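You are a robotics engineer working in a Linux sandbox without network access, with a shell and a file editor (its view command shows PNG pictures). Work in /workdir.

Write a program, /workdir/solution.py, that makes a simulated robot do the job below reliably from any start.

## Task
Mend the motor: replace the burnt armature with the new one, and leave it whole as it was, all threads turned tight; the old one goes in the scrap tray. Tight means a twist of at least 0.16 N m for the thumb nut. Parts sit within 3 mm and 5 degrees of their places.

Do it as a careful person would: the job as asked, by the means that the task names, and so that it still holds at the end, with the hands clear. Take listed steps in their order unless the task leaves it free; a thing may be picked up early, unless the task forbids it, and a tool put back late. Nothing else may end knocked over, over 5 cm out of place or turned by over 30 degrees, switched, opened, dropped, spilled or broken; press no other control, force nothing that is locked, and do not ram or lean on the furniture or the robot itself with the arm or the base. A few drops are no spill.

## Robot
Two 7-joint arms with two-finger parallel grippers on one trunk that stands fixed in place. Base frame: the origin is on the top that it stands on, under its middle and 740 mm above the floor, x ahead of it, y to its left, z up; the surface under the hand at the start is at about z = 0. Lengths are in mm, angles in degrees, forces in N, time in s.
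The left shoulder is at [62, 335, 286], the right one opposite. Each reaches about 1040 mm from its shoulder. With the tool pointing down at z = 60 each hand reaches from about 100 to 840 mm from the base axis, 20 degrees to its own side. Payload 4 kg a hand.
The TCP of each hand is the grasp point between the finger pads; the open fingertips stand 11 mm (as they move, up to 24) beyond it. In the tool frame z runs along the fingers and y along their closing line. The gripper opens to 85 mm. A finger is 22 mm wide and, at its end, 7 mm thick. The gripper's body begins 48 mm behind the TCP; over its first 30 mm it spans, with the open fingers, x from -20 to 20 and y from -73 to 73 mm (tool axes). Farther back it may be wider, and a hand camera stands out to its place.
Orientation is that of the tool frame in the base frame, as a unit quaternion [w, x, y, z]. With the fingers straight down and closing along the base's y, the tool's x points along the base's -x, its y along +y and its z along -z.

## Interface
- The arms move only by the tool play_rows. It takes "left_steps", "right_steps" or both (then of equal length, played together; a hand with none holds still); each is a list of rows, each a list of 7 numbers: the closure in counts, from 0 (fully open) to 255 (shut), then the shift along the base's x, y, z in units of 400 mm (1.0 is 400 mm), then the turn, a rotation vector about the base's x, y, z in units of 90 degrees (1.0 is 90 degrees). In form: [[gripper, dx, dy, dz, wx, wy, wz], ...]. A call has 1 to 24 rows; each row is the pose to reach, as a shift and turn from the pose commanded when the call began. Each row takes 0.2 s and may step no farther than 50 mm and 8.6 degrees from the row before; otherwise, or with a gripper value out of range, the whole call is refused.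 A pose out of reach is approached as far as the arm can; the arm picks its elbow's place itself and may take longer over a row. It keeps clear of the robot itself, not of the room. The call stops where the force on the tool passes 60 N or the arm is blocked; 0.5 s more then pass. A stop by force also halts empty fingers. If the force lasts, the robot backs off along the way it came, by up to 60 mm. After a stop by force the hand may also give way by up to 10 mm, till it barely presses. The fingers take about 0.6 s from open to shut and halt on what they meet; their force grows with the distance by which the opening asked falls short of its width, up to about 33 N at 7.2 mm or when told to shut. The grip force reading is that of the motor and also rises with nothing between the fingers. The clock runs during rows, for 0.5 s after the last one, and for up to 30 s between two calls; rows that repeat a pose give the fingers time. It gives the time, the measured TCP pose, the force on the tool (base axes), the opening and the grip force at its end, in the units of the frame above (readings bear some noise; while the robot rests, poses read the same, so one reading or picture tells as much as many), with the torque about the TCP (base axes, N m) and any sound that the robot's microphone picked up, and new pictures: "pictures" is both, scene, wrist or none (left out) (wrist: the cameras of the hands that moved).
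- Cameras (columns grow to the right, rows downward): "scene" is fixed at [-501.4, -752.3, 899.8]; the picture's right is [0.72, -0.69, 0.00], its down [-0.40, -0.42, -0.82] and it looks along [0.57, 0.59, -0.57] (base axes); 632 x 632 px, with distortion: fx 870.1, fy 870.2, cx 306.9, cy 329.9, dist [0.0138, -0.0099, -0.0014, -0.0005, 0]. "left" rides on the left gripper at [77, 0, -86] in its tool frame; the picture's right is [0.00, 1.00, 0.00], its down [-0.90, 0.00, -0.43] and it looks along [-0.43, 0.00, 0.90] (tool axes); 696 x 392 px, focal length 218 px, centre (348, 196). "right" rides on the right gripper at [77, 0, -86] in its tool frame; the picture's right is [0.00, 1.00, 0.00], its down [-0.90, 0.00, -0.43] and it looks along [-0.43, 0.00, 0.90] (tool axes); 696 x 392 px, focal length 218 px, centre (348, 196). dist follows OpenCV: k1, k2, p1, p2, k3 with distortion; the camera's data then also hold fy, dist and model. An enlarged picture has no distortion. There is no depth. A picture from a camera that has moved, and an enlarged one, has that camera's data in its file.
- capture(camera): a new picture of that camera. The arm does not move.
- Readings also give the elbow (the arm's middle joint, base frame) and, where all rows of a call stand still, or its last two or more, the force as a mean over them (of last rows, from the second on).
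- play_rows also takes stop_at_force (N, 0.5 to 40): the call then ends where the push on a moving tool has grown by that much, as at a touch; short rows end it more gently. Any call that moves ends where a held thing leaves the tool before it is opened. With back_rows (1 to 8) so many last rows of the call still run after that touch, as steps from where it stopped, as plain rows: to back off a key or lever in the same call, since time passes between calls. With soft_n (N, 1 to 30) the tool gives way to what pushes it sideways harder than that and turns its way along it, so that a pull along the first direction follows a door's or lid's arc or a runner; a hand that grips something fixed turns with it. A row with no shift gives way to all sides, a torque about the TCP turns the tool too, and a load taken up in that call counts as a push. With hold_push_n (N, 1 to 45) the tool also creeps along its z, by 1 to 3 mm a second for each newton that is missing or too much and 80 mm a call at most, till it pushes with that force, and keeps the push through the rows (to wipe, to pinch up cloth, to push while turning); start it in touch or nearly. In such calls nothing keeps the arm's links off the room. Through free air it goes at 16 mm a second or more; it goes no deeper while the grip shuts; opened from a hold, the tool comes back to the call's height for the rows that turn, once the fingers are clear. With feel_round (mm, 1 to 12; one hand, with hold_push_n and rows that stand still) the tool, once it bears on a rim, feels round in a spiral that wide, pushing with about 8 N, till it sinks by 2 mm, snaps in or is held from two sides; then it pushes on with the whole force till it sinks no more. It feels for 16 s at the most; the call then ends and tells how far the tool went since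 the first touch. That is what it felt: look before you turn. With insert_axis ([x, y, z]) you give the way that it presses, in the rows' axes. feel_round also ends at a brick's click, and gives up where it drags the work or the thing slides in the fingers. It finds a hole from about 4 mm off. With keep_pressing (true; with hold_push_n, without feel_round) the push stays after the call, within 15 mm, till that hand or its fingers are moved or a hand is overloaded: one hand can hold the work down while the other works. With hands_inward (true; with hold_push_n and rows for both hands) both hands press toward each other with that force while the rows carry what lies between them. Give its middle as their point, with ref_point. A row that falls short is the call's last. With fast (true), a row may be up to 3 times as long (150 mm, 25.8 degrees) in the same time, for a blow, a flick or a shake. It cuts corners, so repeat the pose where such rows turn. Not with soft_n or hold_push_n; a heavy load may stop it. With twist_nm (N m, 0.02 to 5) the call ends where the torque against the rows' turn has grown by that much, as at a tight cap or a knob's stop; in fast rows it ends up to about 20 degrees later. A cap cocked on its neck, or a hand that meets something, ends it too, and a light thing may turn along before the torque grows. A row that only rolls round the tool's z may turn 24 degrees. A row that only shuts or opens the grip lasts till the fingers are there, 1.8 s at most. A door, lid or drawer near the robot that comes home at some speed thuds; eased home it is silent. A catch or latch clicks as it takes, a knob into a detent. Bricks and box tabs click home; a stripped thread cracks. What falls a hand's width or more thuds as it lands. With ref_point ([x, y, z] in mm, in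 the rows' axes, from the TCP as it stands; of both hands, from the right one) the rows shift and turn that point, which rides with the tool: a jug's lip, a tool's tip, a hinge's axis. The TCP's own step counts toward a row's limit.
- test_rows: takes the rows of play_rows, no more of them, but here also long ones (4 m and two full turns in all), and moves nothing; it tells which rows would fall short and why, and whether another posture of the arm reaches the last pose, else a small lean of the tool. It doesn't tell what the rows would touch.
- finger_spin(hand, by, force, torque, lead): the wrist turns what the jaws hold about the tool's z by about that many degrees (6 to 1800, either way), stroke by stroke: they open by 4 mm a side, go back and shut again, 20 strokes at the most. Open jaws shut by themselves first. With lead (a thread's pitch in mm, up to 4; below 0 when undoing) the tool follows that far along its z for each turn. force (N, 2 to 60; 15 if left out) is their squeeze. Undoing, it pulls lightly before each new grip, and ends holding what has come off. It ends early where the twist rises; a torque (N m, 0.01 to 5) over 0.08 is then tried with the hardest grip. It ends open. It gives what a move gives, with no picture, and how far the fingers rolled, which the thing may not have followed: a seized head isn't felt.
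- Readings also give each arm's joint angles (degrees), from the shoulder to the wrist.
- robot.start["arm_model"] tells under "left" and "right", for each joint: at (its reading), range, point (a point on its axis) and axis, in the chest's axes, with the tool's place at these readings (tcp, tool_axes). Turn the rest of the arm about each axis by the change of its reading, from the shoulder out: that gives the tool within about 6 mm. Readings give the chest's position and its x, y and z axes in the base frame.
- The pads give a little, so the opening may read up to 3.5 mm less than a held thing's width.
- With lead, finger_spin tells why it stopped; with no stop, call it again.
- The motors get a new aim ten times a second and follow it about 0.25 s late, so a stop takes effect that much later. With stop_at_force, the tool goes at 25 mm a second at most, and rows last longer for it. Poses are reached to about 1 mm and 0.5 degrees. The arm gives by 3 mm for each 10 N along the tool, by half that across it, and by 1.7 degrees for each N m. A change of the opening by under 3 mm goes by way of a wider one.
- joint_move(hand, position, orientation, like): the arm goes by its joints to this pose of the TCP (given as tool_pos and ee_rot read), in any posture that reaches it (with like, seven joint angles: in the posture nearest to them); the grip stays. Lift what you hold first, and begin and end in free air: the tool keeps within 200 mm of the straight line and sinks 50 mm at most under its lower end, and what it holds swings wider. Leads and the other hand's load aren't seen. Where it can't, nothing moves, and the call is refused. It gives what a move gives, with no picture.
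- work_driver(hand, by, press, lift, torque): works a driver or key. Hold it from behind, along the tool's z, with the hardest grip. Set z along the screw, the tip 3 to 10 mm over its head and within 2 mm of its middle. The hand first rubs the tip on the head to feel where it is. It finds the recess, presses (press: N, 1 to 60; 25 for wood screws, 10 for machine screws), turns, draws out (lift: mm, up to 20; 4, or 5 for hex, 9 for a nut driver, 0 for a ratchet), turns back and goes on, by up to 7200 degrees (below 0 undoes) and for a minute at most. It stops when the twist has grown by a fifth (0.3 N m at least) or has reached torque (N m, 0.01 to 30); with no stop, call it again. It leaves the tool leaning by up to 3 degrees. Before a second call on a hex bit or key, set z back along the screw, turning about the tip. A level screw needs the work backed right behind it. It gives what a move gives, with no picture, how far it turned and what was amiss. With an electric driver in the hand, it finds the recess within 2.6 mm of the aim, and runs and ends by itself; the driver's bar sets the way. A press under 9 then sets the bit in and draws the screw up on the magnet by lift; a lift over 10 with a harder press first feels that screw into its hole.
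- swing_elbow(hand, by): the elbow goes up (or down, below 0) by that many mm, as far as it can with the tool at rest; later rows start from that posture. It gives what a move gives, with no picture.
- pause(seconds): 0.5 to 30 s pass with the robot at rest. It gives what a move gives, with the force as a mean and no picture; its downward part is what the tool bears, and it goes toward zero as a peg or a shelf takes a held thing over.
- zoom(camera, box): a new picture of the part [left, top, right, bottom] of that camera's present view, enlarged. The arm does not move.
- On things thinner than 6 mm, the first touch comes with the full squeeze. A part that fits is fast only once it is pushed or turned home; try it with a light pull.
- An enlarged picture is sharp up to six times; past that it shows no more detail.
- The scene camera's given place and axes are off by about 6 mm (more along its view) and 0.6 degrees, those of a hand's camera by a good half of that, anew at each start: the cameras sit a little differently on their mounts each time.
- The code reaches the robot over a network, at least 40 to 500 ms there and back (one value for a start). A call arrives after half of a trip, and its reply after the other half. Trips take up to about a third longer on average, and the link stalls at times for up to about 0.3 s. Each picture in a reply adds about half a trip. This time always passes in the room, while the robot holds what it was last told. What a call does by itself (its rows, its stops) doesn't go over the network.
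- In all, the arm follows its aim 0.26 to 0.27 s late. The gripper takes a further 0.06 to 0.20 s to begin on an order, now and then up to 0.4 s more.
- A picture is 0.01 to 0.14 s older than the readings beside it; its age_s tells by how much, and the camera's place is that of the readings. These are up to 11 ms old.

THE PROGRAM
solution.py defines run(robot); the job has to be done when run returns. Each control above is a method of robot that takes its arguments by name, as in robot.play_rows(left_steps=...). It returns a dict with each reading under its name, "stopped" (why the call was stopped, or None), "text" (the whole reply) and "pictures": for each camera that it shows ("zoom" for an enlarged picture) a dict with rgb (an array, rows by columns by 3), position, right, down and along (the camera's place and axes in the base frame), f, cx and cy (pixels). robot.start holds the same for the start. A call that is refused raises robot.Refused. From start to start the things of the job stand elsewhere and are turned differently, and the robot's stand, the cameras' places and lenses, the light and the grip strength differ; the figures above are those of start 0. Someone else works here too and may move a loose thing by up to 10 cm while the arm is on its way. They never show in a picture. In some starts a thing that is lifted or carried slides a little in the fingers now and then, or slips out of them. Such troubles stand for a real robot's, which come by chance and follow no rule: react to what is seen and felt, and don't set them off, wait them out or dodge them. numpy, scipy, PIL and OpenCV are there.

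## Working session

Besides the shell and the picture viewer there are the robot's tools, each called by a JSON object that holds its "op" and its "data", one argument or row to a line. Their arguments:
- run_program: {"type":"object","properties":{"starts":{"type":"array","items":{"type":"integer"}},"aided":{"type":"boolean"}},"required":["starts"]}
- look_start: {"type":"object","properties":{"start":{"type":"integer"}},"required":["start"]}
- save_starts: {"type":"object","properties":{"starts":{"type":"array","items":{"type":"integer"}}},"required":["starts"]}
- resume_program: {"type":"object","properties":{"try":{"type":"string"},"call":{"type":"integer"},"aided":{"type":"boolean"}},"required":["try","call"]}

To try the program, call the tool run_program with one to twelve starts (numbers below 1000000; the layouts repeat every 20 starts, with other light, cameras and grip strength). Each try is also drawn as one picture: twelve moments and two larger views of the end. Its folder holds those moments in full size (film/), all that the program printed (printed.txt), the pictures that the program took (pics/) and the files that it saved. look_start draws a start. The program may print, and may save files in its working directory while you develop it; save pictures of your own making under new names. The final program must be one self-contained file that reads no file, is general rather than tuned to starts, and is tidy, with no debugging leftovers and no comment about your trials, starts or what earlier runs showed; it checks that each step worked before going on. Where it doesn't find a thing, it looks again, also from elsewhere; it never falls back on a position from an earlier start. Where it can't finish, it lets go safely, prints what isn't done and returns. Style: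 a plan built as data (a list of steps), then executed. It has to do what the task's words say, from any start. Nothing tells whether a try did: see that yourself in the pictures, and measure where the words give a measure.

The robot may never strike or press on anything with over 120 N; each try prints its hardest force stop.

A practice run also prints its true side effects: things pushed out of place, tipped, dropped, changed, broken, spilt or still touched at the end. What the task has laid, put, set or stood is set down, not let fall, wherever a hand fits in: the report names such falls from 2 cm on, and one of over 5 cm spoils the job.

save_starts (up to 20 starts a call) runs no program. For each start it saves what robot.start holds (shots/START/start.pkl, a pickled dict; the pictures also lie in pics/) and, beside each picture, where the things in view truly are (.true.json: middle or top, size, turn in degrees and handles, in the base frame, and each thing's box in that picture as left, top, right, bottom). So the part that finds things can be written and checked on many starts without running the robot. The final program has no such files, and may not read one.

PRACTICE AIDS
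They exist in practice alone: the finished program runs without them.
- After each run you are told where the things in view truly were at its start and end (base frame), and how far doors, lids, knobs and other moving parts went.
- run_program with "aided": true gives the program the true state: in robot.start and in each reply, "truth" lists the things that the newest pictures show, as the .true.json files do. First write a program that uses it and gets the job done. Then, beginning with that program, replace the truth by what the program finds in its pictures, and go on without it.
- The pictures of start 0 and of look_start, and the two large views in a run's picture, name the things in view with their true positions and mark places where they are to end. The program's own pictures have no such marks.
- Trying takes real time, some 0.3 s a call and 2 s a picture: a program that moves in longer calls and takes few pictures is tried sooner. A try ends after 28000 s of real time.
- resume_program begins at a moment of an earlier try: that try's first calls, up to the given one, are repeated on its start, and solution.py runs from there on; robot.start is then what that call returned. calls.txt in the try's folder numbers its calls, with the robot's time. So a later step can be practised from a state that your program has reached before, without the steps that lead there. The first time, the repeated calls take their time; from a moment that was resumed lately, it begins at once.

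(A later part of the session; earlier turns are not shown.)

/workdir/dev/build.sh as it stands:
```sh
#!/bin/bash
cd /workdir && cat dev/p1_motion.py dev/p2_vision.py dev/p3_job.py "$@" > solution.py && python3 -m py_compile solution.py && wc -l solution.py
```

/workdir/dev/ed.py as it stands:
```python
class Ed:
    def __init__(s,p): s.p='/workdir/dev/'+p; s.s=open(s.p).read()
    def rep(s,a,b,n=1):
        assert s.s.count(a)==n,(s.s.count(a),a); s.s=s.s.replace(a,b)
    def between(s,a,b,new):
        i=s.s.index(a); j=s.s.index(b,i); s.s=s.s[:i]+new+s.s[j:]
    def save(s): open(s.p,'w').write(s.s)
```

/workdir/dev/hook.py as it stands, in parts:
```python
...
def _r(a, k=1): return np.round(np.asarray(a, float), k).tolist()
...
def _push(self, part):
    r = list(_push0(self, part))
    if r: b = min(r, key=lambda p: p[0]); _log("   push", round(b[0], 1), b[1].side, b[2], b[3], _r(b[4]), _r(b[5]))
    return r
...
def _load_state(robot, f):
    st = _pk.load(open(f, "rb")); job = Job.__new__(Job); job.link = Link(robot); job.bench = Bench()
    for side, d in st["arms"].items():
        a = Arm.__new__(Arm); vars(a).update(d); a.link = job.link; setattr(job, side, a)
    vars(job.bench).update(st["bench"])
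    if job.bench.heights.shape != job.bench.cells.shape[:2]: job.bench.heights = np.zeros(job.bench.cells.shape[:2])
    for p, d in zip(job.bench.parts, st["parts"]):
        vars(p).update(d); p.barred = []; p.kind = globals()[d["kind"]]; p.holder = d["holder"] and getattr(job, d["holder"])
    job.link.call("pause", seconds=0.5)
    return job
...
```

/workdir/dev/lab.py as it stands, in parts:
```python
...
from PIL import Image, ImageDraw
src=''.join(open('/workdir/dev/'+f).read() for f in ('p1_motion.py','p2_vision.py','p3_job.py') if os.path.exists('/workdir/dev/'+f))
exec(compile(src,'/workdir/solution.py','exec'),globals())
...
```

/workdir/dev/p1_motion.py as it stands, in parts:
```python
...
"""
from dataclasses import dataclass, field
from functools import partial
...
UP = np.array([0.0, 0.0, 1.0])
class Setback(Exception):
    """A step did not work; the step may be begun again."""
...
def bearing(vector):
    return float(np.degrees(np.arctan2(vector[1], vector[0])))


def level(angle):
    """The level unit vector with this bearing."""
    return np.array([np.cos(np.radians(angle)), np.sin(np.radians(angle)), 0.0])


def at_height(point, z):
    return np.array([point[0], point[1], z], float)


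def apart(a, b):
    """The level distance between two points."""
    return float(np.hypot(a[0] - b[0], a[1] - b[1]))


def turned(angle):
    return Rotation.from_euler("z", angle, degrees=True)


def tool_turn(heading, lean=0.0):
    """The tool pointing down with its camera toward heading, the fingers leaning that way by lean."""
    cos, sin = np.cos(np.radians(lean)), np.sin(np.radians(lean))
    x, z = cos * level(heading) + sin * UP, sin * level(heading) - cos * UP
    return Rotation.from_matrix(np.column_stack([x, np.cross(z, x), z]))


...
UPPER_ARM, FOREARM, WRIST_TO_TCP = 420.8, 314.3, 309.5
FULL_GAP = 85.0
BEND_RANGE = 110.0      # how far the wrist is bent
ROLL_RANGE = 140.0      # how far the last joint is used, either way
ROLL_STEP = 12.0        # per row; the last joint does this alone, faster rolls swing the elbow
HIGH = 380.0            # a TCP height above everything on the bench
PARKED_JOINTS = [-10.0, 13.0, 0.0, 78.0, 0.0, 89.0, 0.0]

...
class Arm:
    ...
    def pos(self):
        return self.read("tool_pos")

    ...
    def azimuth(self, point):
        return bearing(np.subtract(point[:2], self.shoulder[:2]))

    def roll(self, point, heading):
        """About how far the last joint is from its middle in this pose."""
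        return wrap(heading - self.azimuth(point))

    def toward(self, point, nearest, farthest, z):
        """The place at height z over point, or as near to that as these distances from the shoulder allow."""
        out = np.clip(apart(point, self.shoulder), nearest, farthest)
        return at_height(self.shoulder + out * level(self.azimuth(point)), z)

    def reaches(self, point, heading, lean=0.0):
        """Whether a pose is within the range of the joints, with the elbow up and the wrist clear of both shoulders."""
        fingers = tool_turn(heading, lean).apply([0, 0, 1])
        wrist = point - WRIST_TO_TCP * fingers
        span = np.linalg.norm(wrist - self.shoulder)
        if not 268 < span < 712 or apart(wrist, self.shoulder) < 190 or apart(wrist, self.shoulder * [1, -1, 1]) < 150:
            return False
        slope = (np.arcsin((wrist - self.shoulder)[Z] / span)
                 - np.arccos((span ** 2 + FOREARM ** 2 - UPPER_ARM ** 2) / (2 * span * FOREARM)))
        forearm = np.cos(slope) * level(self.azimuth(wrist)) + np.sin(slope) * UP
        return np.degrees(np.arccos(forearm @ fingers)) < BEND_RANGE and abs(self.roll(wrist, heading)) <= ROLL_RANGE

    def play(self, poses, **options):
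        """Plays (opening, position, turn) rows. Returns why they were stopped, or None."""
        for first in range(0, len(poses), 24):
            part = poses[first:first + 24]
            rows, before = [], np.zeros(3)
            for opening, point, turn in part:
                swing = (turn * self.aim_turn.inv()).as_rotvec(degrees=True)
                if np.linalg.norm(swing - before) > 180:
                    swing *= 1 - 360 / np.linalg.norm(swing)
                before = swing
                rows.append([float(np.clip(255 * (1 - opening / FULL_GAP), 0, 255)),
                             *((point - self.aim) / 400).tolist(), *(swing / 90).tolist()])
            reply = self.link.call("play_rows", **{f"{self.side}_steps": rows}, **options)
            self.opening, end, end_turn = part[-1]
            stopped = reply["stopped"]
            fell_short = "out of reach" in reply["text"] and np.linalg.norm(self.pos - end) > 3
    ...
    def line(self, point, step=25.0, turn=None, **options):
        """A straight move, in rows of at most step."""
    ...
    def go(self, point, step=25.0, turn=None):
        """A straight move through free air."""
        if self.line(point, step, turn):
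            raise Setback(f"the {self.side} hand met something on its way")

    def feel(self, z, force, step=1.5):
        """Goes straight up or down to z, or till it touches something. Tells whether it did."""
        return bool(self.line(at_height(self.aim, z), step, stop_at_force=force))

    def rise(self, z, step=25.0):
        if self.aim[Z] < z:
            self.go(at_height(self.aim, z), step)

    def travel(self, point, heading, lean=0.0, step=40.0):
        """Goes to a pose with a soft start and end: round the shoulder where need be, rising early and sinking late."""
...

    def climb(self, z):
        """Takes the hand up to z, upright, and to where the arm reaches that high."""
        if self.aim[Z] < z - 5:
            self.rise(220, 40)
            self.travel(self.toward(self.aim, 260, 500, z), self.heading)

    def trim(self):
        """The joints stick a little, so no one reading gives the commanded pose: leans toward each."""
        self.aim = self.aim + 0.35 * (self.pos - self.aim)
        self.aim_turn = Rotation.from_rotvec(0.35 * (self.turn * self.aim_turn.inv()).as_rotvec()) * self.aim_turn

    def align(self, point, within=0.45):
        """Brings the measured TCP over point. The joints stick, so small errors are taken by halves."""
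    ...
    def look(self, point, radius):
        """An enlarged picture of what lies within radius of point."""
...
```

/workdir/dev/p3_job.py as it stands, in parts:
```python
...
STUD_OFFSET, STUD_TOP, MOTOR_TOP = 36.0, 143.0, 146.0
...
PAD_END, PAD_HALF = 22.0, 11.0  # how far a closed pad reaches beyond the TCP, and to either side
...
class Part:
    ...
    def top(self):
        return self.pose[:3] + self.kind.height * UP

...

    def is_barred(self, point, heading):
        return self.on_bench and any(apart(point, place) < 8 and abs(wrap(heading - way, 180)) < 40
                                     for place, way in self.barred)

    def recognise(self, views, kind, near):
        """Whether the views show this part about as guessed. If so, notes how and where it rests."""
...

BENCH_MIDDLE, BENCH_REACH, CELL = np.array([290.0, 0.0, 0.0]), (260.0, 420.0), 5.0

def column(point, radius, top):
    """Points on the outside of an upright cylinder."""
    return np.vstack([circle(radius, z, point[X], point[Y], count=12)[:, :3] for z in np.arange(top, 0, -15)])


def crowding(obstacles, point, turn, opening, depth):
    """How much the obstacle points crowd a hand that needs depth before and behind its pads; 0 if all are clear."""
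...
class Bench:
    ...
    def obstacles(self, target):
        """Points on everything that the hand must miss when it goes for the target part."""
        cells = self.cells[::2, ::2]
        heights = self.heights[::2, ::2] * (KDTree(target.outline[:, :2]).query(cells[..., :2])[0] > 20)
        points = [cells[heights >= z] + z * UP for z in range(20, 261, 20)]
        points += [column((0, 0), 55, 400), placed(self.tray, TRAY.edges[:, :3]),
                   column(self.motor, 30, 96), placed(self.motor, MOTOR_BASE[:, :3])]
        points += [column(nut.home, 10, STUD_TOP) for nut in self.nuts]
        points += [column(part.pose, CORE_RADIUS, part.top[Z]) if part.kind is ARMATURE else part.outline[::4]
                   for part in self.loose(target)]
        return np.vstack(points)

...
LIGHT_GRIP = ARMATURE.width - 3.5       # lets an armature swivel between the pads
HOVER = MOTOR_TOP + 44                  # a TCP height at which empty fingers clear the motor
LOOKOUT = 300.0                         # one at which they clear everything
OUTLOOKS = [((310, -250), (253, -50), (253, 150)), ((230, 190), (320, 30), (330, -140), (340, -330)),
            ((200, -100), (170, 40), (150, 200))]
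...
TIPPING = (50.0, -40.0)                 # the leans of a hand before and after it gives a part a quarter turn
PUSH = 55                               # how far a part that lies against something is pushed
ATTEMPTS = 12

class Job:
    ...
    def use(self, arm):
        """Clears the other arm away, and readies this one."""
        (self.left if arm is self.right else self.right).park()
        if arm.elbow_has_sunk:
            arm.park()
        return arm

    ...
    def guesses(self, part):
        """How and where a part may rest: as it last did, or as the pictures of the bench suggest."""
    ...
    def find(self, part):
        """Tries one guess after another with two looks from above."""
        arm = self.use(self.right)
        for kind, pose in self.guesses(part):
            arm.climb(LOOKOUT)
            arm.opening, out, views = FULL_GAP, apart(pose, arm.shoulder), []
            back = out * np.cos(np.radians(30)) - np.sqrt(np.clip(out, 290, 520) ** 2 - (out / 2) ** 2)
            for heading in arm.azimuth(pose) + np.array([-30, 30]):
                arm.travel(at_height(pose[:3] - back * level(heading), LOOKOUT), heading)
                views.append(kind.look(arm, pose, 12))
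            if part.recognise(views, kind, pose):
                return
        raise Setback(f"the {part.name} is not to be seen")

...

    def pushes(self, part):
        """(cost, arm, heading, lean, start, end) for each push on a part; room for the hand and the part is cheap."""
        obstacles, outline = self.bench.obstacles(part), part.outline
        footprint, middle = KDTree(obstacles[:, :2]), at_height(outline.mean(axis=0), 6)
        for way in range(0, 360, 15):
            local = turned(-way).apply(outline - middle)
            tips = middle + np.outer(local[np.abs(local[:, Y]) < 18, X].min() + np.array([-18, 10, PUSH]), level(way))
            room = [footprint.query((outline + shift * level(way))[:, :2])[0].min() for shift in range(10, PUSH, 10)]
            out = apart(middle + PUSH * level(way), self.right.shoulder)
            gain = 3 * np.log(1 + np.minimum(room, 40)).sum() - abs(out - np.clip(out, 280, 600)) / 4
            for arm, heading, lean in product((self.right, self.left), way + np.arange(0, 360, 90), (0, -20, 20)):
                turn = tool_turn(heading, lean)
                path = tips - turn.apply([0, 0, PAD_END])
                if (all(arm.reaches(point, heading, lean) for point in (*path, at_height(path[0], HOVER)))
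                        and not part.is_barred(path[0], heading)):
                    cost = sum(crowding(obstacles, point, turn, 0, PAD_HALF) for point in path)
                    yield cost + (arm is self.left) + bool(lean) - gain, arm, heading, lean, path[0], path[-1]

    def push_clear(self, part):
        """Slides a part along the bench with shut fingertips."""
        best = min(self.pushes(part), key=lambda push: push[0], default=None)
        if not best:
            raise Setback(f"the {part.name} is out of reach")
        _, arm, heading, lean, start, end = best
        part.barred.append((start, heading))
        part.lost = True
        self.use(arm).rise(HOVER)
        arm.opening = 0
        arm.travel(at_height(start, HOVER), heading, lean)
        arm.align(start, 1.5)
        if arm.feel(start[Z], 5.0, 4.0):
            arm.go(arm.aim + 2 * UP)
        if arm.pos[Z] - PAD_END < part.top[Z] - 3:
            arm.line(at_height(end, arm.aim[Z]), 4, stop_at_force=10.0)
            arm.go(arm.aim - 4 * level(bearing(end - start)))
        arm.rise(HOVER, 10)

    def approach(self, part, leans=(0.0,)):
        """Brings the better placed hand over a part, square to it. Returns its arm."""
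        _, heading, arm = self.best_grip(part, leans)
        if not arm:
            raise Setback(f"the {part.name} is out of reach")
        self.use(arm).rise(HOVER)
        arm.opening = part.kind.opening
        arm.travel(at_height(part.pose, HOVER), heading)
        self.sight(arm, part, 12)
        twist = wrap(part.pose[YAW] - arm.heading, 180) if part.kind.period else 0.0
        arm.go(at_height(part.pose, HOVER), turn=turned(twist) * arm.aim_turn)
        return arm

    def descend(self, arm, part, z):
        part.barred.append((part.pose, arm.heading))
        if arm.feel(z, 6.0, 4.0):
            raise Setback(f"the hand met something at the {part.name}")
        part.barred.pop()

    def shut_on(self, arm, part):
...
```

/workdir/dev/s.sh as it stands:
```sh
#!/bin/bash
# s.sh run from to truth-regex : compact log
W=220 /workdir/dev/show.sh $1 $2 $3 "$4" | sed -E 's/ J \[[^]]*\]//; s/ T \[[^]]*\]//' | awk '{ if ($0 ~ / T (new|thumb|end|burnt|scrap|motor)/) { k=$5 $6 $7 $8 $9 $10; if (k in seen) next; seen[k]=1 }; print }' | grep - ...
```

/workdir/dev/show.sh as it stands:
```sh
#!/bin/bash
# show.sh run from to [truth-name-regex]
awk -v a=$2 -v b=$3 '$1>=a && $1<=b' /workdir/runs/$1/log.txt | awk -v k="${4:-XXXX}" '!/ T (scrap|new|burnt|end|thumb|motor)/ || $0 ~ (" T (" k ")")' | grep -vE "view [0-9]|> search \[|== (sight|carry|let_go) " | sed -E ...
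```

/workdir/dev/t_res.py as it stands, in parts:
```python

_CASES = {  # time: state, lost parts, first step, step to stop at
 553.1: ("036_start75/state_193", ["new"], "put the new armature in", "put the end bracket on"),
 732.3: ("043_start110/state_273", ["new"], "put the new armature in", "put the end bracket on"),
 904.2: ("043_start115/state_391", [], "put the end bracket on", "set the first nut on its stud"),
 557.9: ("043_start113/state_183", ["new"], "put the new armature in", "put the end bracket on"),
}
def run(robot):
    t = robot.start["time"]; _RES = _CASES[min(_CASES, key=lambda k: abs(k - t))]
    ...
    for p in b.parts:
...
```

```bash
cd /workdir && cp dev/p3_job.py dev/p3_049.py && cp dev/p1_motion.py dev/p1_049.py && python3 - <<'EOF'
import sys; sys.path.insert(0,'dev')
from ed import Ed
e=Ed('p1_motion.py')
e.rep('''HIGH = 380.0            # a TCP height above everything on the bench
''','''HOVER = 190.0           # a TCP height at which empty fingers clear the motor
LOOKOUT = 300.0         # one at which they clear everything on the bench
HIGH = 380.0            # and one at which they do so in a move by the joints
TRUNK, AHEAD = np.zeros(3), np.array([240.0, 0.0, 0.0])     # both hands reach the second with ease
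''')
e.between('    def toward(self','    def play(self','''    def reaches(self, point, heading, lean=0.0):
        """Whether a pose is within the range of the joints, with the elbow up, and clear of the robot itself."""
        fingers = tool_turn(heading, lean).apply([0, 0, 1])
        wrist, other = point - WRIST_TO_TCP * fingers, self.shoulder * [1, -1, 1]
        span = np.linalg.norm(wrist - self.shoulder)
        parked_arm = other + 0.23 * (wrist - other)[Z] * level(10 * self.sign)
        gaps = [(wrist, self.shoulder, 190), (wrist, parked_arm, 155), (wrist, TRUNK, 70),
                (point, self.shoulder, 120), (point, other, 120), (point, TRUNK, 70)]
        if not 268 < span < 712 or any(apart(end, post) < least for end, post, least in gaps):
            return False
        slope = (np.arcsin((wrist - self.shoulder)[Z] / span)
                 - np.arccos((span ** 2 + FOREARM ** 2 - UPPER_ARM ** 2) / (2 * span * FOREARM)))
        forearm = np.cos(slope) * level(self.azimuth(wrist)) + np.sin(slope) * UP
        return np.degrees(np.arccos(forearm @ fingers)) < BEND_RANGE and abs(self.roll(wrist, heading)) <= ROLL_RANGE

    def viewpoints(self, point):
        """Two poses (place, heading) from which the camera sees point between the open fingers, if there are any."""
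        for swing in (0, 30, -30, 60, -60):
            poses = []
            for heading in self.azimuth(point) + swing + np.array([-30, 30]):
                places = at_height(point, LOOKOUT) - np.outer(sorted(range(-150, 166, 15), key=abs), level(heading))
                poses += [(place, heading) for place in places if self.reaches(place, heading)][:1]
            if len(poses) == 2:
                return poses
        return []

''')
e.between('    def climb(self','    def trim(self','''    def climb(self, z):
        """Takes the hand up to z, upright, and to where the arm reaches that high."""
        if self.aim[Z] < z - 5:
            self.rise(HOVER, 40)
            places = np.linspace(at_height(self.aim, z), at_height(AHEAD, z), 20)
            self.travel(next(place for place in places if self.reaches(place, self.azimuth(place))), self.heading)

''')
e.save()
e=Ed('p3_job.py')
e.rep('''HOVER = MOTOR_TOP + 44                  # a TCP height at which empty fingers clear the motor
LOOKOUT = 300.0                         # one at which they clear everything
''','')
e.rep('np.array([290.0, 0.0, 0.0]), (260.0, 420.0), 5.0','np.array([270.0, 0.0, 0.0]), (280.0, 420.0), 5.0')
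e.rep('column((0, 0), 55, 400)','column(TRUNK, 55, 400)')
e.between('''        for kind, pose in self.guesses(part):
            arm.climb''','''        raise Setback(f"the {part.name} is not to be seen")''','''        for kind, pose in self.guesses(part):
            arm.climb(LOOKOUT)
            arm.opening, views = FULL_GAP, []
            for place, heading in arm.viewpoints(pose):
                arm.travel(place, heading)
                views.append(kind.look(arm, pose, 12))
            if views and part.recognise(views, kind, pose):
                return
''')
e.between('    def pushes(self','    def approach(self','''    def pushes(self, part):
        """(cost, arm, heading, lean, path, on_top) for each way to slide a part, from behind or by pressing on it.

        Room for the hand and for the part is cheap, and so is a place within easy reach.
        """
        obstacles, outline = self.bench.obstacles(part), part.outline
        footprint, middle = KDTree(obstacles[:, :2]), at_height(outline.mean(axis=0), 6)
        for way, on_top in product(range(0, 360, 15), (False, True)):
            local = turned(-way).apply(outline - middle)
            back = local[np.abs(local[:, Y]) < 18, X].min()
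            tips = (part.top + np.outer([0, PUSH / 2, PUSH], level(way)) if on_top else
                    middle + np.outer(back + np.array([-18, 10, PUSH]), level(way)))
            room = [footprint.query((outline + shift * level(way))[:, :2])[0].min() for shift in range(10, PUSH, 10)]
            gain = 3 * np.log(1 + np.minimum(room, 40)).sum() - max(apart(middle + PUSH * level(way), AHEAD), 150) / 4
            for arm, heading, lean in product((self.right, self.left), way + np.arange(0, 360, 90), PUSH_LEANS):
                turn = tool_turn(heading, lean)
                path = tips - turn.apply([0, 0, PAD_END])
                if (all(arm.reaches(point, heading, lean) for point in (*path, *path[::2] * [1, 1, 0] + HOVER * UP))
                        and not part.is_barred(path[0], heading)):
                    cost = sum(crowding(obstacles, point, turn, 0, PAD_HALF) for point in path) - gain
                    yield cost + (arm is self.left) + abs(lean) / 20 + 4 * on_top, arm, heading, lean, path, on_top

    def push_clear(self, part):
        """Slides a part along the bench with shut fingertips."""
        best = min(self.pushes(part), key=lambda push: push[0], default=None)
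        if not best:
            raise Setback(f"the {part.name} is out of reach")
        _, arm, heading, lean, (start, _, end), on_top = best
        part.barred.append((start, heading))
        part.lost = True
        self.use(arm).rise(HOVER)
        arm.opening = 0
        arm.travel(at_height(start, HOVER), heading, lean)
        arm.align(start, 1.5)
        touched = arm.feel(start[Z], 5.0, 4.0)
        if on_top and arm.pos[Z] < start[Z] + 12:
            arm.play([(0, arm.aim, arm.aim_turn)] * 5, hold_push_n=5.0, insert_axis=[0, 0, -1])
            arm.line(at_height(end, arm.aim[Z]), 4, hold_push_n=5.0, insert_axis=[0, 0, -1])
        elif not on_top and arm.pos[Z] - PAD_END < part.top[Z] - 5:
            arm.go(arm.aim + 2 * touched * UP)
            arm.line(at_height(end, arm.aim[Z]), 4, stop_at_force=10.0)
            arm.go(arm.aim - 4 * level(bearing(end - start)))
        arm.rise(HOVER, 10)

''')
e.rep('''        arm.opening = part.kind.opening
        arm.travel(at_height(part.pose, HOVER), heading)
''','''        arm.opening = part.kind.opening
        with part.trying(heading):
            arm.travel(at_height(part.pose, HOVER), heading)
''')
e.rep('''        part.barred.append((part.pose, arm.heading))
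        if arm.feel(z, 6.0, 4.0):
            raise Setback(f"the hand met something at the {part.name}")
        part.barred.pop()
''','''        with part.trying(arm.heading):
            if arm.feel(z, 6.0, 4.0):
                raise Setback(f"the hand met something at the {part.name}")
''')
e.rep('''    def is_barred(self''','''    @contextmanager
    def trying(self, heading):
        """Bars a hand from coming at it this way again, should that lead to a setback."""
        self.barred.append((self.pose, heading))
        yield
        self.barred.pop()

    def is_barred(self''')
e.rep('''PUSH = 55                               # how far a part that lies against something is pushed
''','''PUSH = 55                               # how far a part that cannot be gripped where it lies is pushed
PUSH_LEANS = (0, -20, 20, -40, 40)
''')
e.save()
e=Ed('p1_motion.py')
e.rep('from dataclasses import','from contextlib import contextmanager\nfrom dataclasses import')
e.save()
e=Ed('hook.py')
e.rep('b[2], b[3], _r(b[4]), _r(b[5]))','b[2], b[3], _r(b[4][0]), _r(b[4][-1]), b[5])')
e.rep('''    if job.bench.heights.shape != job.bench.cells.shape[:2]: job.bench.heights = np.zeros(job.bench.cells.shape[:2])''','''    job.bench.heights = np.pad(job.bench.heights, ((job.bench.cells.shape[0] - job.bench.heights.shape[0], 0), (0, 0)))''')
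e.save()
EOF
ls runs/049_start117/state* runs/049_start119/state* runs/049_start123/state* | tr '\n' ' '; for r in 117 119 123; do echo; grep "STEP put the \(end\|new\)" runs/049_start$r/log.txt; done; grep -E " (693.6|712.1) " runs/049_start117/calls.txt runs/049_start123/calls.txt | cut -c1-120; head -3 runs/049_start117/calls.txt | cut -c1-200; dev/show.sh 049_start119 318 334 "end" | grep -E "SLIP|STEP|Setback|T end|== find|== push| push" | cut -c1-120
```

```text
runs/049_start117/state_105.pkl runs/049_start117/state_137.pkl runs/049_start117/state_157.pkl runs/049_start117/state_194.pkl runs/049_start117/state_198.pkl runs/049_start117/state_206.pkl runs/049_start117/state_22.pkl runs/049_start117/state_234.pkl runs/049_start117/state_255.pkl runs/049_start117/state_34.pkl runs/049_start117/state_46.pkl runs/049_start117/state_482.pkl runs/049_start117/state_75.pkl runs/049_start117/state_9.pkl runs/049_start119/state_123.pkl runs/049_start119/state_131.pkl runs/049_start119/state_174.pkl runs/049_start119/state_180.pkl runs/049_start119/state_188.pkl runs/049_start119/state_22.pkl runs/049_start119/state_234.pkl runs/049_start119/state_288.pkl runs/049_start119/state_34.pkl runs/049_start119/state_433.pkl runs/049_start119/state_46.pkl runs/049_start119/state_79.pkl runs/049_start119/state_87.pkl runs/049_start119/state_9.pkl runs/049_start123/state_116.pkl runs/049_start123/state_160.pkl runs/049_start123/state_199.pkl runs/049_start123/state_205.pkl runs/049_start123/state_21.pkl runs/049_start123/state_213.pkl runs/049_start123/state_247.pkl runs/049_start123/state_33.pkl runs/049_start123/state_45.pkl runs/049_start123/state_475.pkl runs/049_start123/state_76.pkl runs/049_start123/state_8.pkl runs/049_start123/state_84.pkl 
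 234  654.6 #### STEP put the new armature in
 255  693.6 #### STEP put the end bracket on

 234  580.4 #### STEP put the new armature in
 288  691.0 #### STEP put the end bracket on

 247  678.4 #### STEP put the new armature in
runs/049_start117/calls.txt:260 693.6 s play_rows
runs/049_start123/calls.txt:260 693.6 s play_rows
runs/049_start123/calls.txt:273 712.1 s play_rows
1 7.2 s joint_move
2 8.7 s play_rows
3 16.4 s joint_move
 318 739.9 T end bracket [191, 262, 7] 55.0 180
 319 739.9 T end bracket [191, 262, 7] 55.0 180
 320 742.6 T end bracket [191, 262, 7] 55.0 180
 321 742.6 T end bracket [191, 262, 7] 55.0 180
 322 775.2 T end bracket [191, 262, 7] 55.0 180
 323 775.2 T end bracket [191, 262, 7] 55.0 180
 324 778.3 T end bracket [191, 262, 7] 55.0 180
 325 778.3 T end bracket [191, 262, 7] 55.0 180
 325 778.3 == push_clear ['end bracket']
 325 778.3 == pushes ['end bracket']
 325 778.3 push -50.9 right 450 20 [236.8, 254.5, 26.7] [163.8, 254.5, 26.7]
 326 782.5 T end bracket [191, 262, 7] 55.0 180
 327 788.0 T end bracket [191, 262, 7] 55.0 180
 328 792.0 T end bracket [191, 262, 7] 55.0 180
 329 796.3 T end bracket [139, 269, 7] 73.0 180
 330 797.1 T end bracket [139, 269, 7] 73.0 180
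 331 801.2 T end bracket [139, 269, 7] 73.0 180
 331 801.2 !! take Setback('the end bracket had to be pushed clear first')
 331 801.2 !! roll_over Setback('the end bracket had to be pushed clear first')
 331 801.2 !! seat Setback('the end bracket had to be pushed clear first')
 332 802.5 T end bracket [139, 269, 7] 73.0 180
 333 803.3 T end bracket [139, 269, 7] 73.0 180
 334 805.2 T end bracket [139, 269, 7] 73.0 180
 334 805.2 == find ['end bracket']
```

```bash
cd /workdir && python3 - <<'EOF'
import sys; sys.path.insert(0,'dev')
from ed import Ed
e=Ed('t_res.py')
e.rep(''' 557.9:''',''' 693.6: ("049_start117/state_255", [], "put the end bracket on", "set the first nut on its stud"),
 778.3: ("049_start119/state_288", ["bracket"], "put the end bracket on", "set the first nut on its stud"),
 712.1: ("049_start123/state_247", ["new"], "put the new armature in", "put the end bracket on"),
 557.9:''')
e.save()
EOF
grep -E " 778.3 " runs/049_start119/calls.txt; dev/build.sh dev/hook.py dev/t_res.py
```

```text
339 778.3 s play_rows
1557 solution.py
```

{"op": "resume_program", "data": {
  "try": "049_start117",
  "call": 260,
  "aided": true
}}

```text
start 117: the program ran to its end; ended at 1103 s after 153 calls; force stops 0; side effects: none; picture: runs/051_start117/film.png
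truly, at the start (base frame, mm): new armature middle [121.0, -12.0, 59.0], turned 2.0 degrees; end bracket middle [200.0, 40.0, 129.0], turned -90.0 degrees; thumb nut middle [200.0, 76.0, 139.0], turned -90.0 degrees; thumb nut middle [200.0, 4.0, 139.0], turned -90.0 degrees; burnt armature middle [200.0, 40.0, 75.0], turned -90.0 degrees; scrap tray top [189.0, 229.0, 4.0], turned -95.0 degrees; motor leaflet middle [507.0, 70.0, 133.0], turned -74.0 degrees; drill motor middle [350.0, 405.0, 53.0], turned 90.0 degrees; wooden armature block middle [210.0, -115.0, 14.0], turned -90.0 degrees; planet carrier middle [270.0, 365.0, 28.0], turned 140.0 degrees; thrust washer middle [270.0, 445.0, 27.0], turned 90.0 degrees; gearbox leaflet middle [549.0, 580.0, 133.0], turned -90.0 degrees; wooden parts board middle [270.0, 405.0, 28.0], turned -90.0 degrees; output spindle middle [190.0, 445.0, 43.0], turned 90.0 degrees; planet carrier middle [190.0, 365.0, 28.0], turned 115.0 degrees; scrap tray middle [189.0, 229.0, 14.0], turned -95.0 degrees
truly, at the end (base frame, mm): new armature middle [200.0, 40.0, 75.0], turned 77.0 degrees; end bracket middle [200.0, 41.0, 129.0], turned 90.0 degrees; thumb nut middle [249.0, -8.0, 7.0], turned 90.0 degrees; thumb nut middle [291.0, -140.0, 7.0], turned 175.0 degrees; wooden armature block middle [210.0, -115.0, 14.0], turned -90.0 degrees; scrap tray middle [189.0, 229.0, 14.0], turned -95.0 degrees; motor leaflet middle [507.0, 71.0, 133.0], turned -74.0 degrees; drill motor middle [350.0, 405.0, 53.0], turned 90.0 degrees; gearbox leaflet middle [549.0, 580.0, 133.0], turned -90.0 degrees; planet carrier middle [190.0, 365.0, 28.0], turned 115.0 degrees; planet carrier middle [270.0, 365.0, 28.0], turned 140.0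 degrees; thrust washer middle [270.0, 445.0, 27.0], turned 90.0 degrees; wooden parts board middle [270.0, 405.0, 28.0], turned -90.0 degrees
put the end bracket on: the hand met something at the end bracket
put the end bracket on: the end bracket had to be pushed clear first
put the end bracket on: the end bracket had to be pushed clear first
put the end bracket on True
```

{"op": "resume_program", "data": {
  "try": "049_start123",
  "call": 273,
  "aided": true
}}

```text
start 123: the program ran to its end; ended at 1102 s after 164 calls; force stops 0; side effects: none; picture: runs/052_start123/film.png
truly, at the start (base frame, mm): new armature middle [115.0, -124.0, 59.0], turned -126.0 degrees; end bracket middle [200.0, 40.0, 129.0], turned -90.0 degrees; thumb nut middle [200.0, 76.0, 139.0], turned -90.0 degrees; thumb nut middle [200.0, 4.0, 139.0], turned -90.0 degrees; burnt armature middle [200.0, 40.0, 75.0], turned -90.0 degrees; scrap tray top [223.0, 179.0, 4.0], turned -82.0 degrees; motor leaflet middle [528.0, -16.0, 133.0], turned -90.0 degrees; drill motor middle [350.0, 405.0, 53.0], turned 90.0 degrees; scrap tray middle [223.0, 179.0, 14.0], turned -82.0 degrees; planet carrier middle [270.0, 365.0, 28.0], turned 140.0 degrees; planet carrier middle [190.0, 365.0, 28.0], turned 115.0 degrees; wooden armature block middle [210.0, -115.0, 14.0], turned -90.0 degrees
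truly, at the end (base frame, mm): new armature middle [200.0, 40.0, 75.0], turned -64.0 degrees; end bracket middle [320.0, -49.0, 7.0], turned -132.0 degrees; thumb nut middle [337.0, 69.0, 7.0], turned 42.0 degrees; thumb nut middle [290.0, -140.0, 7.0], turned -65.0 degrees; burnt armature middle [233.0, 178.0, 21.0], turned 98.0 degrees; scrap tray top [223.0, 179.0, 4.0], turned -82.0 degrees; scrap tray middle [223.0, 179.0, 14.0], turned -82.0 degrees; wooden armature block middle [210.0, -115.0, 14.0], turned -90.0 degrees; motor leaflet middle [528.0, -16.0, 133.0], turned -90.0 degrees; drill motor middle [350.0, 405.0, 53.0], turned 90.0 degrees; gearbox leaflet middle [548.0, 580.0, 133.0], turned -90.0 degrees; planet carrier middle [190.0, 365.0, 28.0], turned 115.0 degrees; planet carrier middle [270.0, 365.0, 28.0], turned 140.0 degrees; thrust washer middle [270.0, 445.0, 27.0], turned 90.0 degrees; wooden parts board middle [270.0, 405.0, 28.0], turned -90.0 degrees; output spindle middle [190.0, 445.0, 43.0], turned 90.0 degrees
put the new armature in: the new armature is not where it was
put the new armature in True
```

```bash
cd /workdir; C=170 dev/s.sh 051_start117 0 70 "end" | grep -vE "> agree|> askew|== (best_grip|pushes|recover|seat|roll_over)" | head -90
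```

```text
 1 694.8 pause r 0 [200.2, 40.5, 189.4] F [0, -0.7, 0.6] gap 35.1 0.0 
 1 694.8 T end bracket [411, -1, 7] -73.0 180
 1 694.8 #### STEP recover
 2 695.7 r 1 [200, 41.6, 189.3] F [0.9, 0.4, -0.4] gap 35.1 0.1 
 3 697.6 r 6 [199.9, 40.8, 301.3] F [-0.6, 0.7, -0.2] gap 35.1 0.1 
 3 697.6 #### STEP put the end bracket on
 4 700.5 r 10 [409.4, -3.5, 190.2] F [-0.6, -0.3, -0.4] gap 41.6 0.0 
 6 701.8 r 1 [410.5, -2.3, 190.1] F [0.3, -0.4, -0.5] gap 41.6 0.1 
 6 701.8 == descend ['right', 'end bracket', '']
 7 707.3 r 24 6.0 [410, 0.2, 93.3] F [0, -0.3, 0.4] gap 41.6 0.1 
 8 710.4 r 12 6.0 [411.7, -0.4, 51.4] F [0.7, 0, 0] gap 41.6 0.0 stopped in row 12 (right hand): the force on the tool changed by as much as was asked; the 
 8 710.4 !! descend Setback('the hand met something at the end bracket')
 9 714.0 r 14 [410.9, -0.1, 190.3] F [0.4, -0.9, 0.4] gap 41.6 0.1 
 10 715.9 r 6 [410.9, 0.9, 299.9] F [-0.1, -0.5, -0.6] gap 41.6 0.0 
 10 715.9 == push_clear ['end bracket']
 10 715.9 push -7.3 left 195 -20 [403.4, -3, 34.7] [350.3, -17.2, 34.7] True
 11 721.7 r 5 [411.4, 0.3, 380.5] F [0.7, -0.7, 0.1] gap 41.6 0.1 
 12 725.0 joint r 0 [464.2, -401.6, 379.8] F [-0.2, -1.3, -0.5] gap 41.6 0.1 
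 13 731.3 l 24 [420.3, 71.5, 244.6] F [1.1, 0.2, -1.1] gap 0.0 30.4 
 14 733.4 l 7 [403.7, -3, 191.3] F [-0.2, 0.5, -0.3] gap 0.0 30.4 
 15 738.9 l 24 5.0 [403.2, -2.1, 94.2] F [0.4, -0.5, 0.6] gap 0.0 29.9 
 16 742.7 l 15 5.0 [404, -2.4, 40.2] F [-0.8, -0.3, 1.1] gap 0.0 31.0 stopped in row 15 (left hand): the force on the tool changed by as much as was asked; the 
 17 744.4 l 5 {'hold_push_n': 5.0} [404.3, -2.4, 40.2] F [-1.3, 1.3, 4.8] gap 0.0 28.0 
 18 748.1 l 15 {'hold_push_n': 5.0} [352.1, -16.5, 26] F [2.9, 0.4, 5.6] gap 0.0 30.6 
 18 748.1 T end bracket [409, -1, 7] -73.0 180
 19 753.0 l 17 [349.5, -17.9, 187.5] F [0.2, 0.1, -0.2] gap 0.0 30.8 
 19 753.0 !! take Setback('the end bracket had to be pushed clear first')
 20 754.3 l 1 [349.5, -17.9, 187.4] F [0.1, 0, 0.5] gap 34.8 0.0 
 21 756.2 l 6 [348.8, -17.6, 296.8] F [1.4, -0.2, -0.1] gap 34.8 0.0 
 21 756.2 == find ['end bracket']
 22 757.9 l 5 [349.1, -18.6, 378.5] F [-0.3, -0.5, 0.2] gap 34.8 0.1 
 23 763.9 joint l 0 [463.3, 401.2, 380.6] F [-0.2, 0.4, 0.2] gap 34.8 0.0 
 24 767.8 r 16 [409.7, -0.4, 298.7] F [-0.3, -0.5, 0.9] gap 85.2 0.1 
 26 771.0 r 11 [410.2, -0.9, 301.1] F [0.8, -0.2, -0.2] gap 85.2 0.0 
 27 771.0 found end bracket BRACKET_FLIPPED [409.5, -1.8, 0, 107.5, 0, 0]
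 27 771.0 == push_clear ['end bracket']
 27 771.0 push -6.8 left 390 40 [397.3, -8.9, 30.9] [349.6, -36.4, 30.9] True
 28 779.2 r 5 [410.8, -0.2, 379.8] F [0.9, 0, 0.6] gap 85.2 0.0 
 29 781.8 joint r 0 [463.8, -401.5, 379.7] F [0.4, 0.9, 0.8] gap 85.2 0.1 
 30 786.3 l 19 [397.5, -7.9, 189.9] F [-0.3, -0.1, 0.6] gap 0.0 30.2 
 31 791.8 l 24 5.0 [398, -9, 93.7] F [-0.2, -0.4, -0.1] gap 0.0 30.8 
 32 795.7 l 16 5.0 [398.8, -8.6, 30.4] F [0.3, 0.7, 0.7] gap 0.0 30.1 
 32 795.7 T end bracket [349, 52, 7] -73.0 180
 33 797.4 l 5 {'hold_push_n': 5.0} [398.4, -8.6, 25.4] F [-0.7, 1.1, 6.6] gap 0.0 30.5 
 34 801.1 l 15 {'hold_push_n': 5.0} [352.4, -35.5, 25.4] F [2.2, 0.9, 5] gap 0.0 30.8 
 35 805.2 l 17 [349.5, -36.4, 187.4] F [0.1, -0.2, 0.1] gap 0.0 30.5 
 35 805.2 !! take Setback('the end bracket had to be pushed clear first')
 36 806.5 l 1 [349.5, -36.5, 187.2] F [0.3, 0.2, 0.3] gap 34.9 0.0 
 37 809.0 l 8 [348.8, -35.7, 298.4] F [0.3, 0.5, 0.9] gap 34.9 0.1 
 37 809.0 == find ['end bracket']
 38 810.7 l 5 [349.9, -35.1, 378] F [-0.4, -0.1, 0.4] gap 34.9 0.1 
 39 816.1 joint l 0 [463.9, 401.2, 380.1] F [-0.9, -0.3, 0.5] gap 34.9 0.0 
 40 820.0 r 16 [409.2, -1.1, 299.9] F [0.1, 0.3, -0.2] gap 85.2 0.0 
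 42 823.2 r 11 [410, -1.2, 300.1] F [-0.4, -0.9, -0.2] gap 85.2 0.0 
 44 826.9 r 5 [410.3, -2.3, 379.3] F [-0.1, 0.7, -1.1] gap 85.2 0.1 
 45 829.4 joint r 0 [463.8, -401.3, 380.1] F [0, -0.8, -0.8] gap 85.2 0.1 
 46 832.1 r 10 [308.3, -249.1, 340.1] F [-0.8, -1.1, 0] gap 85.2 0.2 
 48 834.7 r 8 [253, -49.2, 340.1] F [0.3, 0.8, -0.2] gap 85.2 0.1 
 50 837.5 r 9 [253.7, 148.7, 338.3] F [0.2, 0, -0.6] gap 85.2 0.0 
 52 869.7 r 6 [349.2, 49.7, 301.4] F [0.6, 0, 0.2] gap 85.2 0.1 
 54 872.9 r 11 [349.9, 51.3, 299.7] F [-1.1, -0.2, 0.3] gap 85.2 0.0 
 55 872.9 found end bracket BRACKET_FLIPPED [349.3, 51.3, 0, 107.4, 0, 0]
 56 876.8 r 6 [350.4, 52.6, 189.5] F [0.1, -0.1, 0.1] gap 41.7 0.1 
 58 878.0 r 1 [350.5, 52.8, 189.9] F [0.1, -0.6, -0.2] gap 41.7 0.0 
 58 878.0 == descend ['right', 'end bracket', '']
 59 883.5 r 24 6.0 [350, 52, 94.4] F [-0.3, 0.1, -0.2] gap 41.7 0.0 
 60 886.6 r 12 6.0 [349.5, 51.7, 46.4] F [0.2, 0.3, -0.5] gap 41.7 0.0 
 61 886.6 == descend ['right', 'end bracket', '']
 62 888.6 r 5 6.0 [349.4, 51.4, 27.1] F [-0.3, -0.4, -0.8] gap 41.7 0.1 
 64 889.8 r 1 [349.6, 51.6, 27.4] F [-0.2, 0.4, -0.4] gap 41.7 0.1 
 65 890.7 r 1 [349.5, 51.6, 27.4] F [-0.1, -0.7, 0.3] gap 41.7 0.0 
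 66 891.6 r 1 [349.6, 51.6, 27.4] F [-0.8, 0, 0.1] gap 41.7 0.0 
 67 892.5 r 1 [347.8, 51.4, 27.1] F [0.7, -0.9, 0.4] gap 41.7 0.2 
 68 893.4 r 1 [347.9, 51.5, 27.1] F [-0.1, 0.1, -0.5] gap 41.7 0.1 
 69 894.5 r 1 [347.8, 51.5, 27] F [0.1, 0.4, 0.4] gap 29.7 0.1 
 69 894.5 == shut_on ['right', 'end bracket']
 70 895.9 r 1 [347.9, 51.5, 27.1] F [1.1, 0.7, 0.9] gap 26.0 38.0 
 70 895.9 T end bracket [348, 51, 7] -72.0 180
 70 895.9 == lift ['right', 'end bracket', '']
```

```bash
cd /workdir && C=150 dev/s.sh 052_start123 0 200 "new" | grep -E "==|!!|found|T new|push" | grep -vE "best_grip|descend|recover" | head -70
```

```text
 1 713.4 T new armature [35, -128, 17] -85.0 90
 1 713.4 == find ['new armature']
 23 788.3 found new armature LYING [42.2, -128.3, 0, 4.5, 0, 0]
 23 788.3 == seat ['new armature']
 23 788.3 == roll_over ['new armature']
 41 826.0 == shut_on ['left', 'new armature']
 42 827.3 T new armature [34, -129, 17] -86.0 90
 42 827.3 == lift ['left', 'new armature', '']
 43 829.6 T new armature [35, -130, 179] -86.0 90
 43 829.6 == lay_aside ['new armature']
 43 829.6 == roomy_heading ['left', 'new armature', '', '', '']
 44 835.3 T new armature [375, 314, 179] -3.0 90
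 45 836.4 T new armature [377, 317, 179] -2.0 90
 46 836.4 T new armature [377, 316, 179] -2.0 90
 47 839.0 T new armature [373, 227, 180] -2.0 90
 47 839.0 == set_down ['new armature', '']
 48 841.0 T new armature [374, 226, 38] -2.0 90
 49 845.1 T new armature [375, 226, 17] -2.0 90
 50 846.5 T new armature [370, 226, 17] -2.0 90
 51 848.7 T new armature [349, 227, 17] -2.0 90
 53 850.1 !! sight Setback('the new armature is not where it was')
 55 853.8 == find ['new armature']
 74 917.0 found new armature LYING [349.1, 234.4, 0, 88.1, 0, 0]
 74 917.0 == seat ['new armature']
 74 917.0 == roll_over ['new armature']
 90 949.3 == shut_on ['left', 'new armature']
 91 950.6 T new armature [350, 227, 17] -1.0 90
 91 950.6 == lift ['left', 'new armature', '']
 92 952.9 T new armature [349, 227, 179] -1.0 90
 92 952.9 == lay_aside ['new armature']
 92 952.9 == roomy_heading ['left', 'new armature', '', '', '']
 93 954.2 T new armature [383, 201, 179] -3.0 89
 94 954.2 T new armature [383, 202, 179] -3.0 89
 95 956.4 T new armature [379, 112, 179] -3.0 90
 95 956.4 == set_down ['new armature', '']
 96 958.4 T new armature [380, 112, 37] -3.0 90
 97 962.6 T new armature [380, 112, 18] -3.0 90
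 98 963.9 T new armature [386, 112, 17] -4.0 90
 99 966.3 T new armature [384, 112, 17] -4.0 90
 112 987.0 == shut_on ['left', 'new armature']
 113 988.5 == lift ['left', 'new armature', '']
 114 990.8 T new armature [385, 111, 180] -4.0 90
 114 990.8 == lay_aside ['new armature']
 114 990.8 == roomy_heading ['left', 'new armature', '', '', '']
 115 992.5 T new armature [384, 201, 179] -3.0 90
 117 994.7 T new armature [379, 112, 178] -3.0 90
 117 994.7 == set_down ['new armature', '']
 118 996.8 T new armature [380, 112, 35] -3.0 90
 119 1000.9 T new armature [379, 113, 17] -3.0 90
 127 1019.9 == shut_on ['left', 'new armature']
 128 1022.0 T new armature [379, 113, 17] -4.0 90
 129 1023.6 T new armature [381, 113, 101] -4.0 90
 130 1027.5 T new armature [381, 120, 110] 22.0 0
 131 1032.8 T new armature [382, 120, 59] 22.0 0
 132 1034.6 T new armature [382, 121, 59] 22.0 0
 134 1039.0 == find ['new armature']
 140 1054.4 found new armature ARMATURE [381.5, 121.2, 0, 446.2, 0, 0]
 149 1071.7 == shut_on ['right', 'new armature']
 150 1073.1 == lift ['right', 'new armature', '']
 151 1075.3 T new armature [381, 119, 221] 22.0 0
 152 1079.2 T new armature [200, 39, 220] -64.0 0
 152 1079.2 == sight_in_hand ['new armature']
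 153 1079.2 T new armature [201, 39, 220] -64.0 0
 155 1085.0 T new armature [200, 39, 159] -64.0 0
 156 1086.1 T new armature [200, 39, 158] -64.0 0
 157 1087.2 T new armature [201, 40, 158] -64.0 0
 159 1089.4 T new armature [200, 40, 159] -64.0 0
 160 1095.0 T new armature [199, 40, 87] -64.0 0
 161 1097.4 T new armature [200, 40, 75] -64.0 0
 163 1101.0 == check_seat ['right', 'new armature']
```

```bash
cd /workdir && python3 - <<'EOF'
import sys; sys.path.insert(0,'dev')
from ed import Ed
e=Ed('p3_job.py')
e.between('    def pushes(self','    def approach(self','''    def pushes(self, part):
        """(cost, arm, heading, lean, start, end) for each push on a part, straight or at a slant.

        Room for the hand and for the part is cheap, and so is a place within easy reach.
        """
        obstacles, outline = self.bench.obstacles(part), part.outline
        footprint, middle = KDTree(obstacles[:, :2]), at_height(outline.mean(axis=0), 6)
        for side, slant in product(range(0, 360, 15), (0, -30, 30)):
            local, way = turned(-side).apply(outline - middle), level(side + slant)
            back = middle + local[np.abs(local[:, Y]) < 18, X].min() * level(side)
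            tips = back - 18 * level(side) + np.outer([0, 28, 18 + PUSH], way)
            room = [footprint.query((outline + shift * way)[:, :2])[0].min() for shift in range(10, PUSH, 10)]
            gain = 3 * np.log(1 + np.minimum(room, 40)).sum() - max(apart(middle + PUSH * way, AHEAD), 150) / 4
            for arm, heading, lean in product((self.right, self.left), side + np.arange(0, 360, 90), PUSH_LEANS):
                turn = tool_turn(heading, lean)
                path = tips - turn.apply([0, 0, PAD_END])
                ends = [at_height(point, z) for point in path[::2] for z in (point[Z], HOVER)]
                if all(arm.reaches(point, heading, lean) for point in ends) and not part.is_barred(path[0], heading):
                    cost = sum(crowding(obstacles, point, turn, 0, PAD_HALF) for point in path) - gain
                    yield cost + (arm is self.left) + abs(lean) / 20 + abs(slant) / 8, arm, heading, lean, *path[::2]

    def push_clear(self, part):
        """Slides a part along the bench with shut fingertips."""
        best = min(self.pushes(part), key=lambda push: push[0], default=None)
        if not best:
            raise Setback(f"the {part.name} is out of reach")
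        _, arm, heading, lean, start, end = best
        part.barred.append((start, heading))
        part.lost = True
        self.use(arm).rise(HOVER)
        arm.opening = 0
        arm.travel(at_height(start, HOVER), heading, lean)
        arm.align(start, 1.5)
        if arm.feel(start[Z], 5.0, 4.0):
            arm.go(arm.aim + 2 * UP)
        if arm.pos[Z] - PAD_END < part.top[Z] - 3:
            arm.line(at_height(end, arm.aim[Z]), 4, stop_at_force=10.0)
            arm.go(arm.aim - 4 * level(bearing(end - start)))
        arm.rise(HOVER, 10)

''')
e.save()
e=Ed('hook.py')
e.rep('_r(b[4][0]), _r(b[4][-1]), b[5])','_r(b[4]), _r(b[5]))')
e.save()
EOF
dev/build.sh dev/hook.py dev/t_res.py
```

```text
1553 solution.py
```

{"op": "resume_program", "data": {
  "try": "049_start117",
  "call": 260,
  "aided": true
}}

```text
start 117: the program ran to its end; ended at 1271 s after 228 calls; force stops 0; side effects: none; picture: runs/053_start117/film.png
truly, at the start (base frame, mm): new armature middle [121.0, -12.0, 59.0], turned 2.0 degrees; end bracket middle [200.0, 40.0, 129.0], turned -90.0 degrees; thumb nut middle [200.0, 76.0, 139.0], turned -90.0 degrees; thumb nut middle [200.0, 4.0, 139.0], turned -90.0 degrees; burnt armature middle [200.0, 40.0, 75.0], turned -90.0 degrees; scrap tray top [189.0, 229.0, 4.0], turned -95.0 degrees; motor leaflet middle [507.0, 70.0, 133.0], turned -74.0 degrees; drill motor middle [350.0, 405.0, 53.0], turned 90.0 degrees; wooden armature block middle [210.0, -115.0, 14.0], turned -90.0 degrees; planet carrier middle [270.0, 365.0, 28.0], turned 140.0 degrees; thrust washer middle [270.0, 445.0, 27.0], turned 90.0 degrees; gearbox leaflet middle [549.0, 580.0, 133.0], turned -90.0 degrees; wooden parts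 board middle [270.0, 405.0, 28.0], turned -90.0 degrees; output spindle middle [190.0, 445.0, 43.0], turned 90.0 degrees; planet carrier middle [190.0, 365.0, 28.0], turned 115.0 degrees; scrap tray middle [189.0, 229.0, 14.0], turned -95.0 degrees
truly, at the end (base frame, mm): new armature middle [200.0, 40.0, 75.0], turned 77.0 degrees; end bracket middle [199.0, 40.0, 129.0], turned 90.0 degrees; thumb nut middle [249.0, -8.0, 7.0], turned 90.0 degrees; thumb nut middle [291.0, -140.0, 7.0], turned 175.0 degrees; burnt armature middle [199.0, 230.0, 21.0], turned -93.0 degrees; scrap tray top [189.0, 229.0, 4.0], turned -95.0 degrees; wooden armature block middle [210.0, -115.0, 14.0], turned -90.0 degrees; scrap tray middle [189.0, 229.0, 14.0], turned -95.0 degrees; motor leaflet middle [509.0, 71.0, 133.0], turned -74.0 degrees; drill motor middle [350.0, 405.0, 53.0], turned 90.0 degrees; gearbox leaflet middle [549.0, 580.0, 133.0], turned -90.0 degrees; planet carrier middle [190.0, 365.0, 28.0], turned 115.0 degrees; planet carrier middle [270.0, 365.0, 28.0], turned 140.0 degrees; thrust washer middle [270.0, 445.0, 27.0], turned 90.0 degrees; wooden parts board middle [270.0, 405.0, 28.0], turned -90.0 degrees; output spindle middle [190.0, 445.0, 43.0], turned 90.0 degrees
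put the end bracket on: the hand met something at the end bracket
put the end bracket on: the end bracket had to be pushed clear first
put the end bracket on: the hand met something at the end bracket
put the end bracket on: the end bracket had to be pushed clear first
put the end bracket on: the fingers closed to 0 mm on the end bracket
put the end bracket on True
```

{"op": "resume_program", "data": {
  "try": "049_start119",
  "call": 339,
  "aided": true
}}

```text
start 119: the program ran to its end; ended at 1096 s after 124 calls; force stops 0; side effects: none; picture: runs/054_start119/film.png
truly, at the start (base frame, mm): new armature middle [141.0, -110.0, 59.0], turned -23.0 degrees; end bracket middle [200.0, 40.0, 129.0], turned -90.0 degrees; thumb nut middle [200.0, 76.0, 139.0], turned -90.0 degrees; thumb nut middle [200.0, 4.0, 139.0], turned -90.0 degrees; burnt armature middle [200.0, 40.0, 75.0], turned -90.0 degrees; scrap tray top [317.0, 101.0, 4.0], turned 162.0 degrees; drill motor middle [350.0, 405.0, 53.0], turned 90.0 degrees; motor leaflet middle [525.0, 76.0, 133.0], turned -95.0 degrees; planet carrier middle [270.0, 365.0, 28.0], turned 140.0 degrees; gearbox leaflet middle [549.0, 580.0, 133.0], turned -90.0 degrees; thrust washer middle [270.0, 445.0, 27.0], turned 90.0 degrees; wooden parts board middle [270.0, 405.0, 28.0], turned -90.0 degrees; wooden armature block middle [210.0, -115.0, 14.0], turned -90.0 degrees; planet carrier middle [190.0, 365.0, 28.0], turned 115.0 degrees; output spindle middle [190.0, 445.0, 43.0], turned 90.0 degrees; scrap tray middle [317.0, 101.0, 14.0], turned 162.0 degrees
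truly, at the end (base frame, mm): new armature middle [200.0, 40.0, 75.0], turned -23.0 degrees; end bracket middle [200.0, 40.0, 129.0], turned -90.0 degrees; thumb nut middle [305.0, -65.0, 7.0], turned 3.0 degrees; burnt armature middle [317.0, 92.0, 21.0], turned -4.0 degrees; scrap tray top [317.0, 101.0, 4.0], turned 162.0 degrees; scrap tray middle [317.0, 101.0, 14.0], turned 162.0 degrees; wooden armature block middle [210.0, -115.0, 14.0], turned -90.0 degrees; motor leaflet middle [525.0, 76.0, 133.0], turned -95.0 degrees; drill motor middle [350.0, 405.0, 53.0], turned 90.0 degrees; gearbox leaflet middle [549.0, 580.0, 133.0], turned -90.0 degrees; planet carrier middle [190.0, 365.0, 28.0], turned 115.0 degrees; planet carrier middle [270.0, 365.0, 28.0], turned 140.0 degrees; thrust washer middle [270.0, 445.0, 27.0], turned 90.0 degrees; wooden parts board middle [270.0, 405.0, 28.0], turned -90.0 degrees; output spindle middle [190.0, 445.0, 43.0], turned 90.0 degrees
put the end bracket on: the end bracket had to be pushed clear first
put the end bracket on True
```

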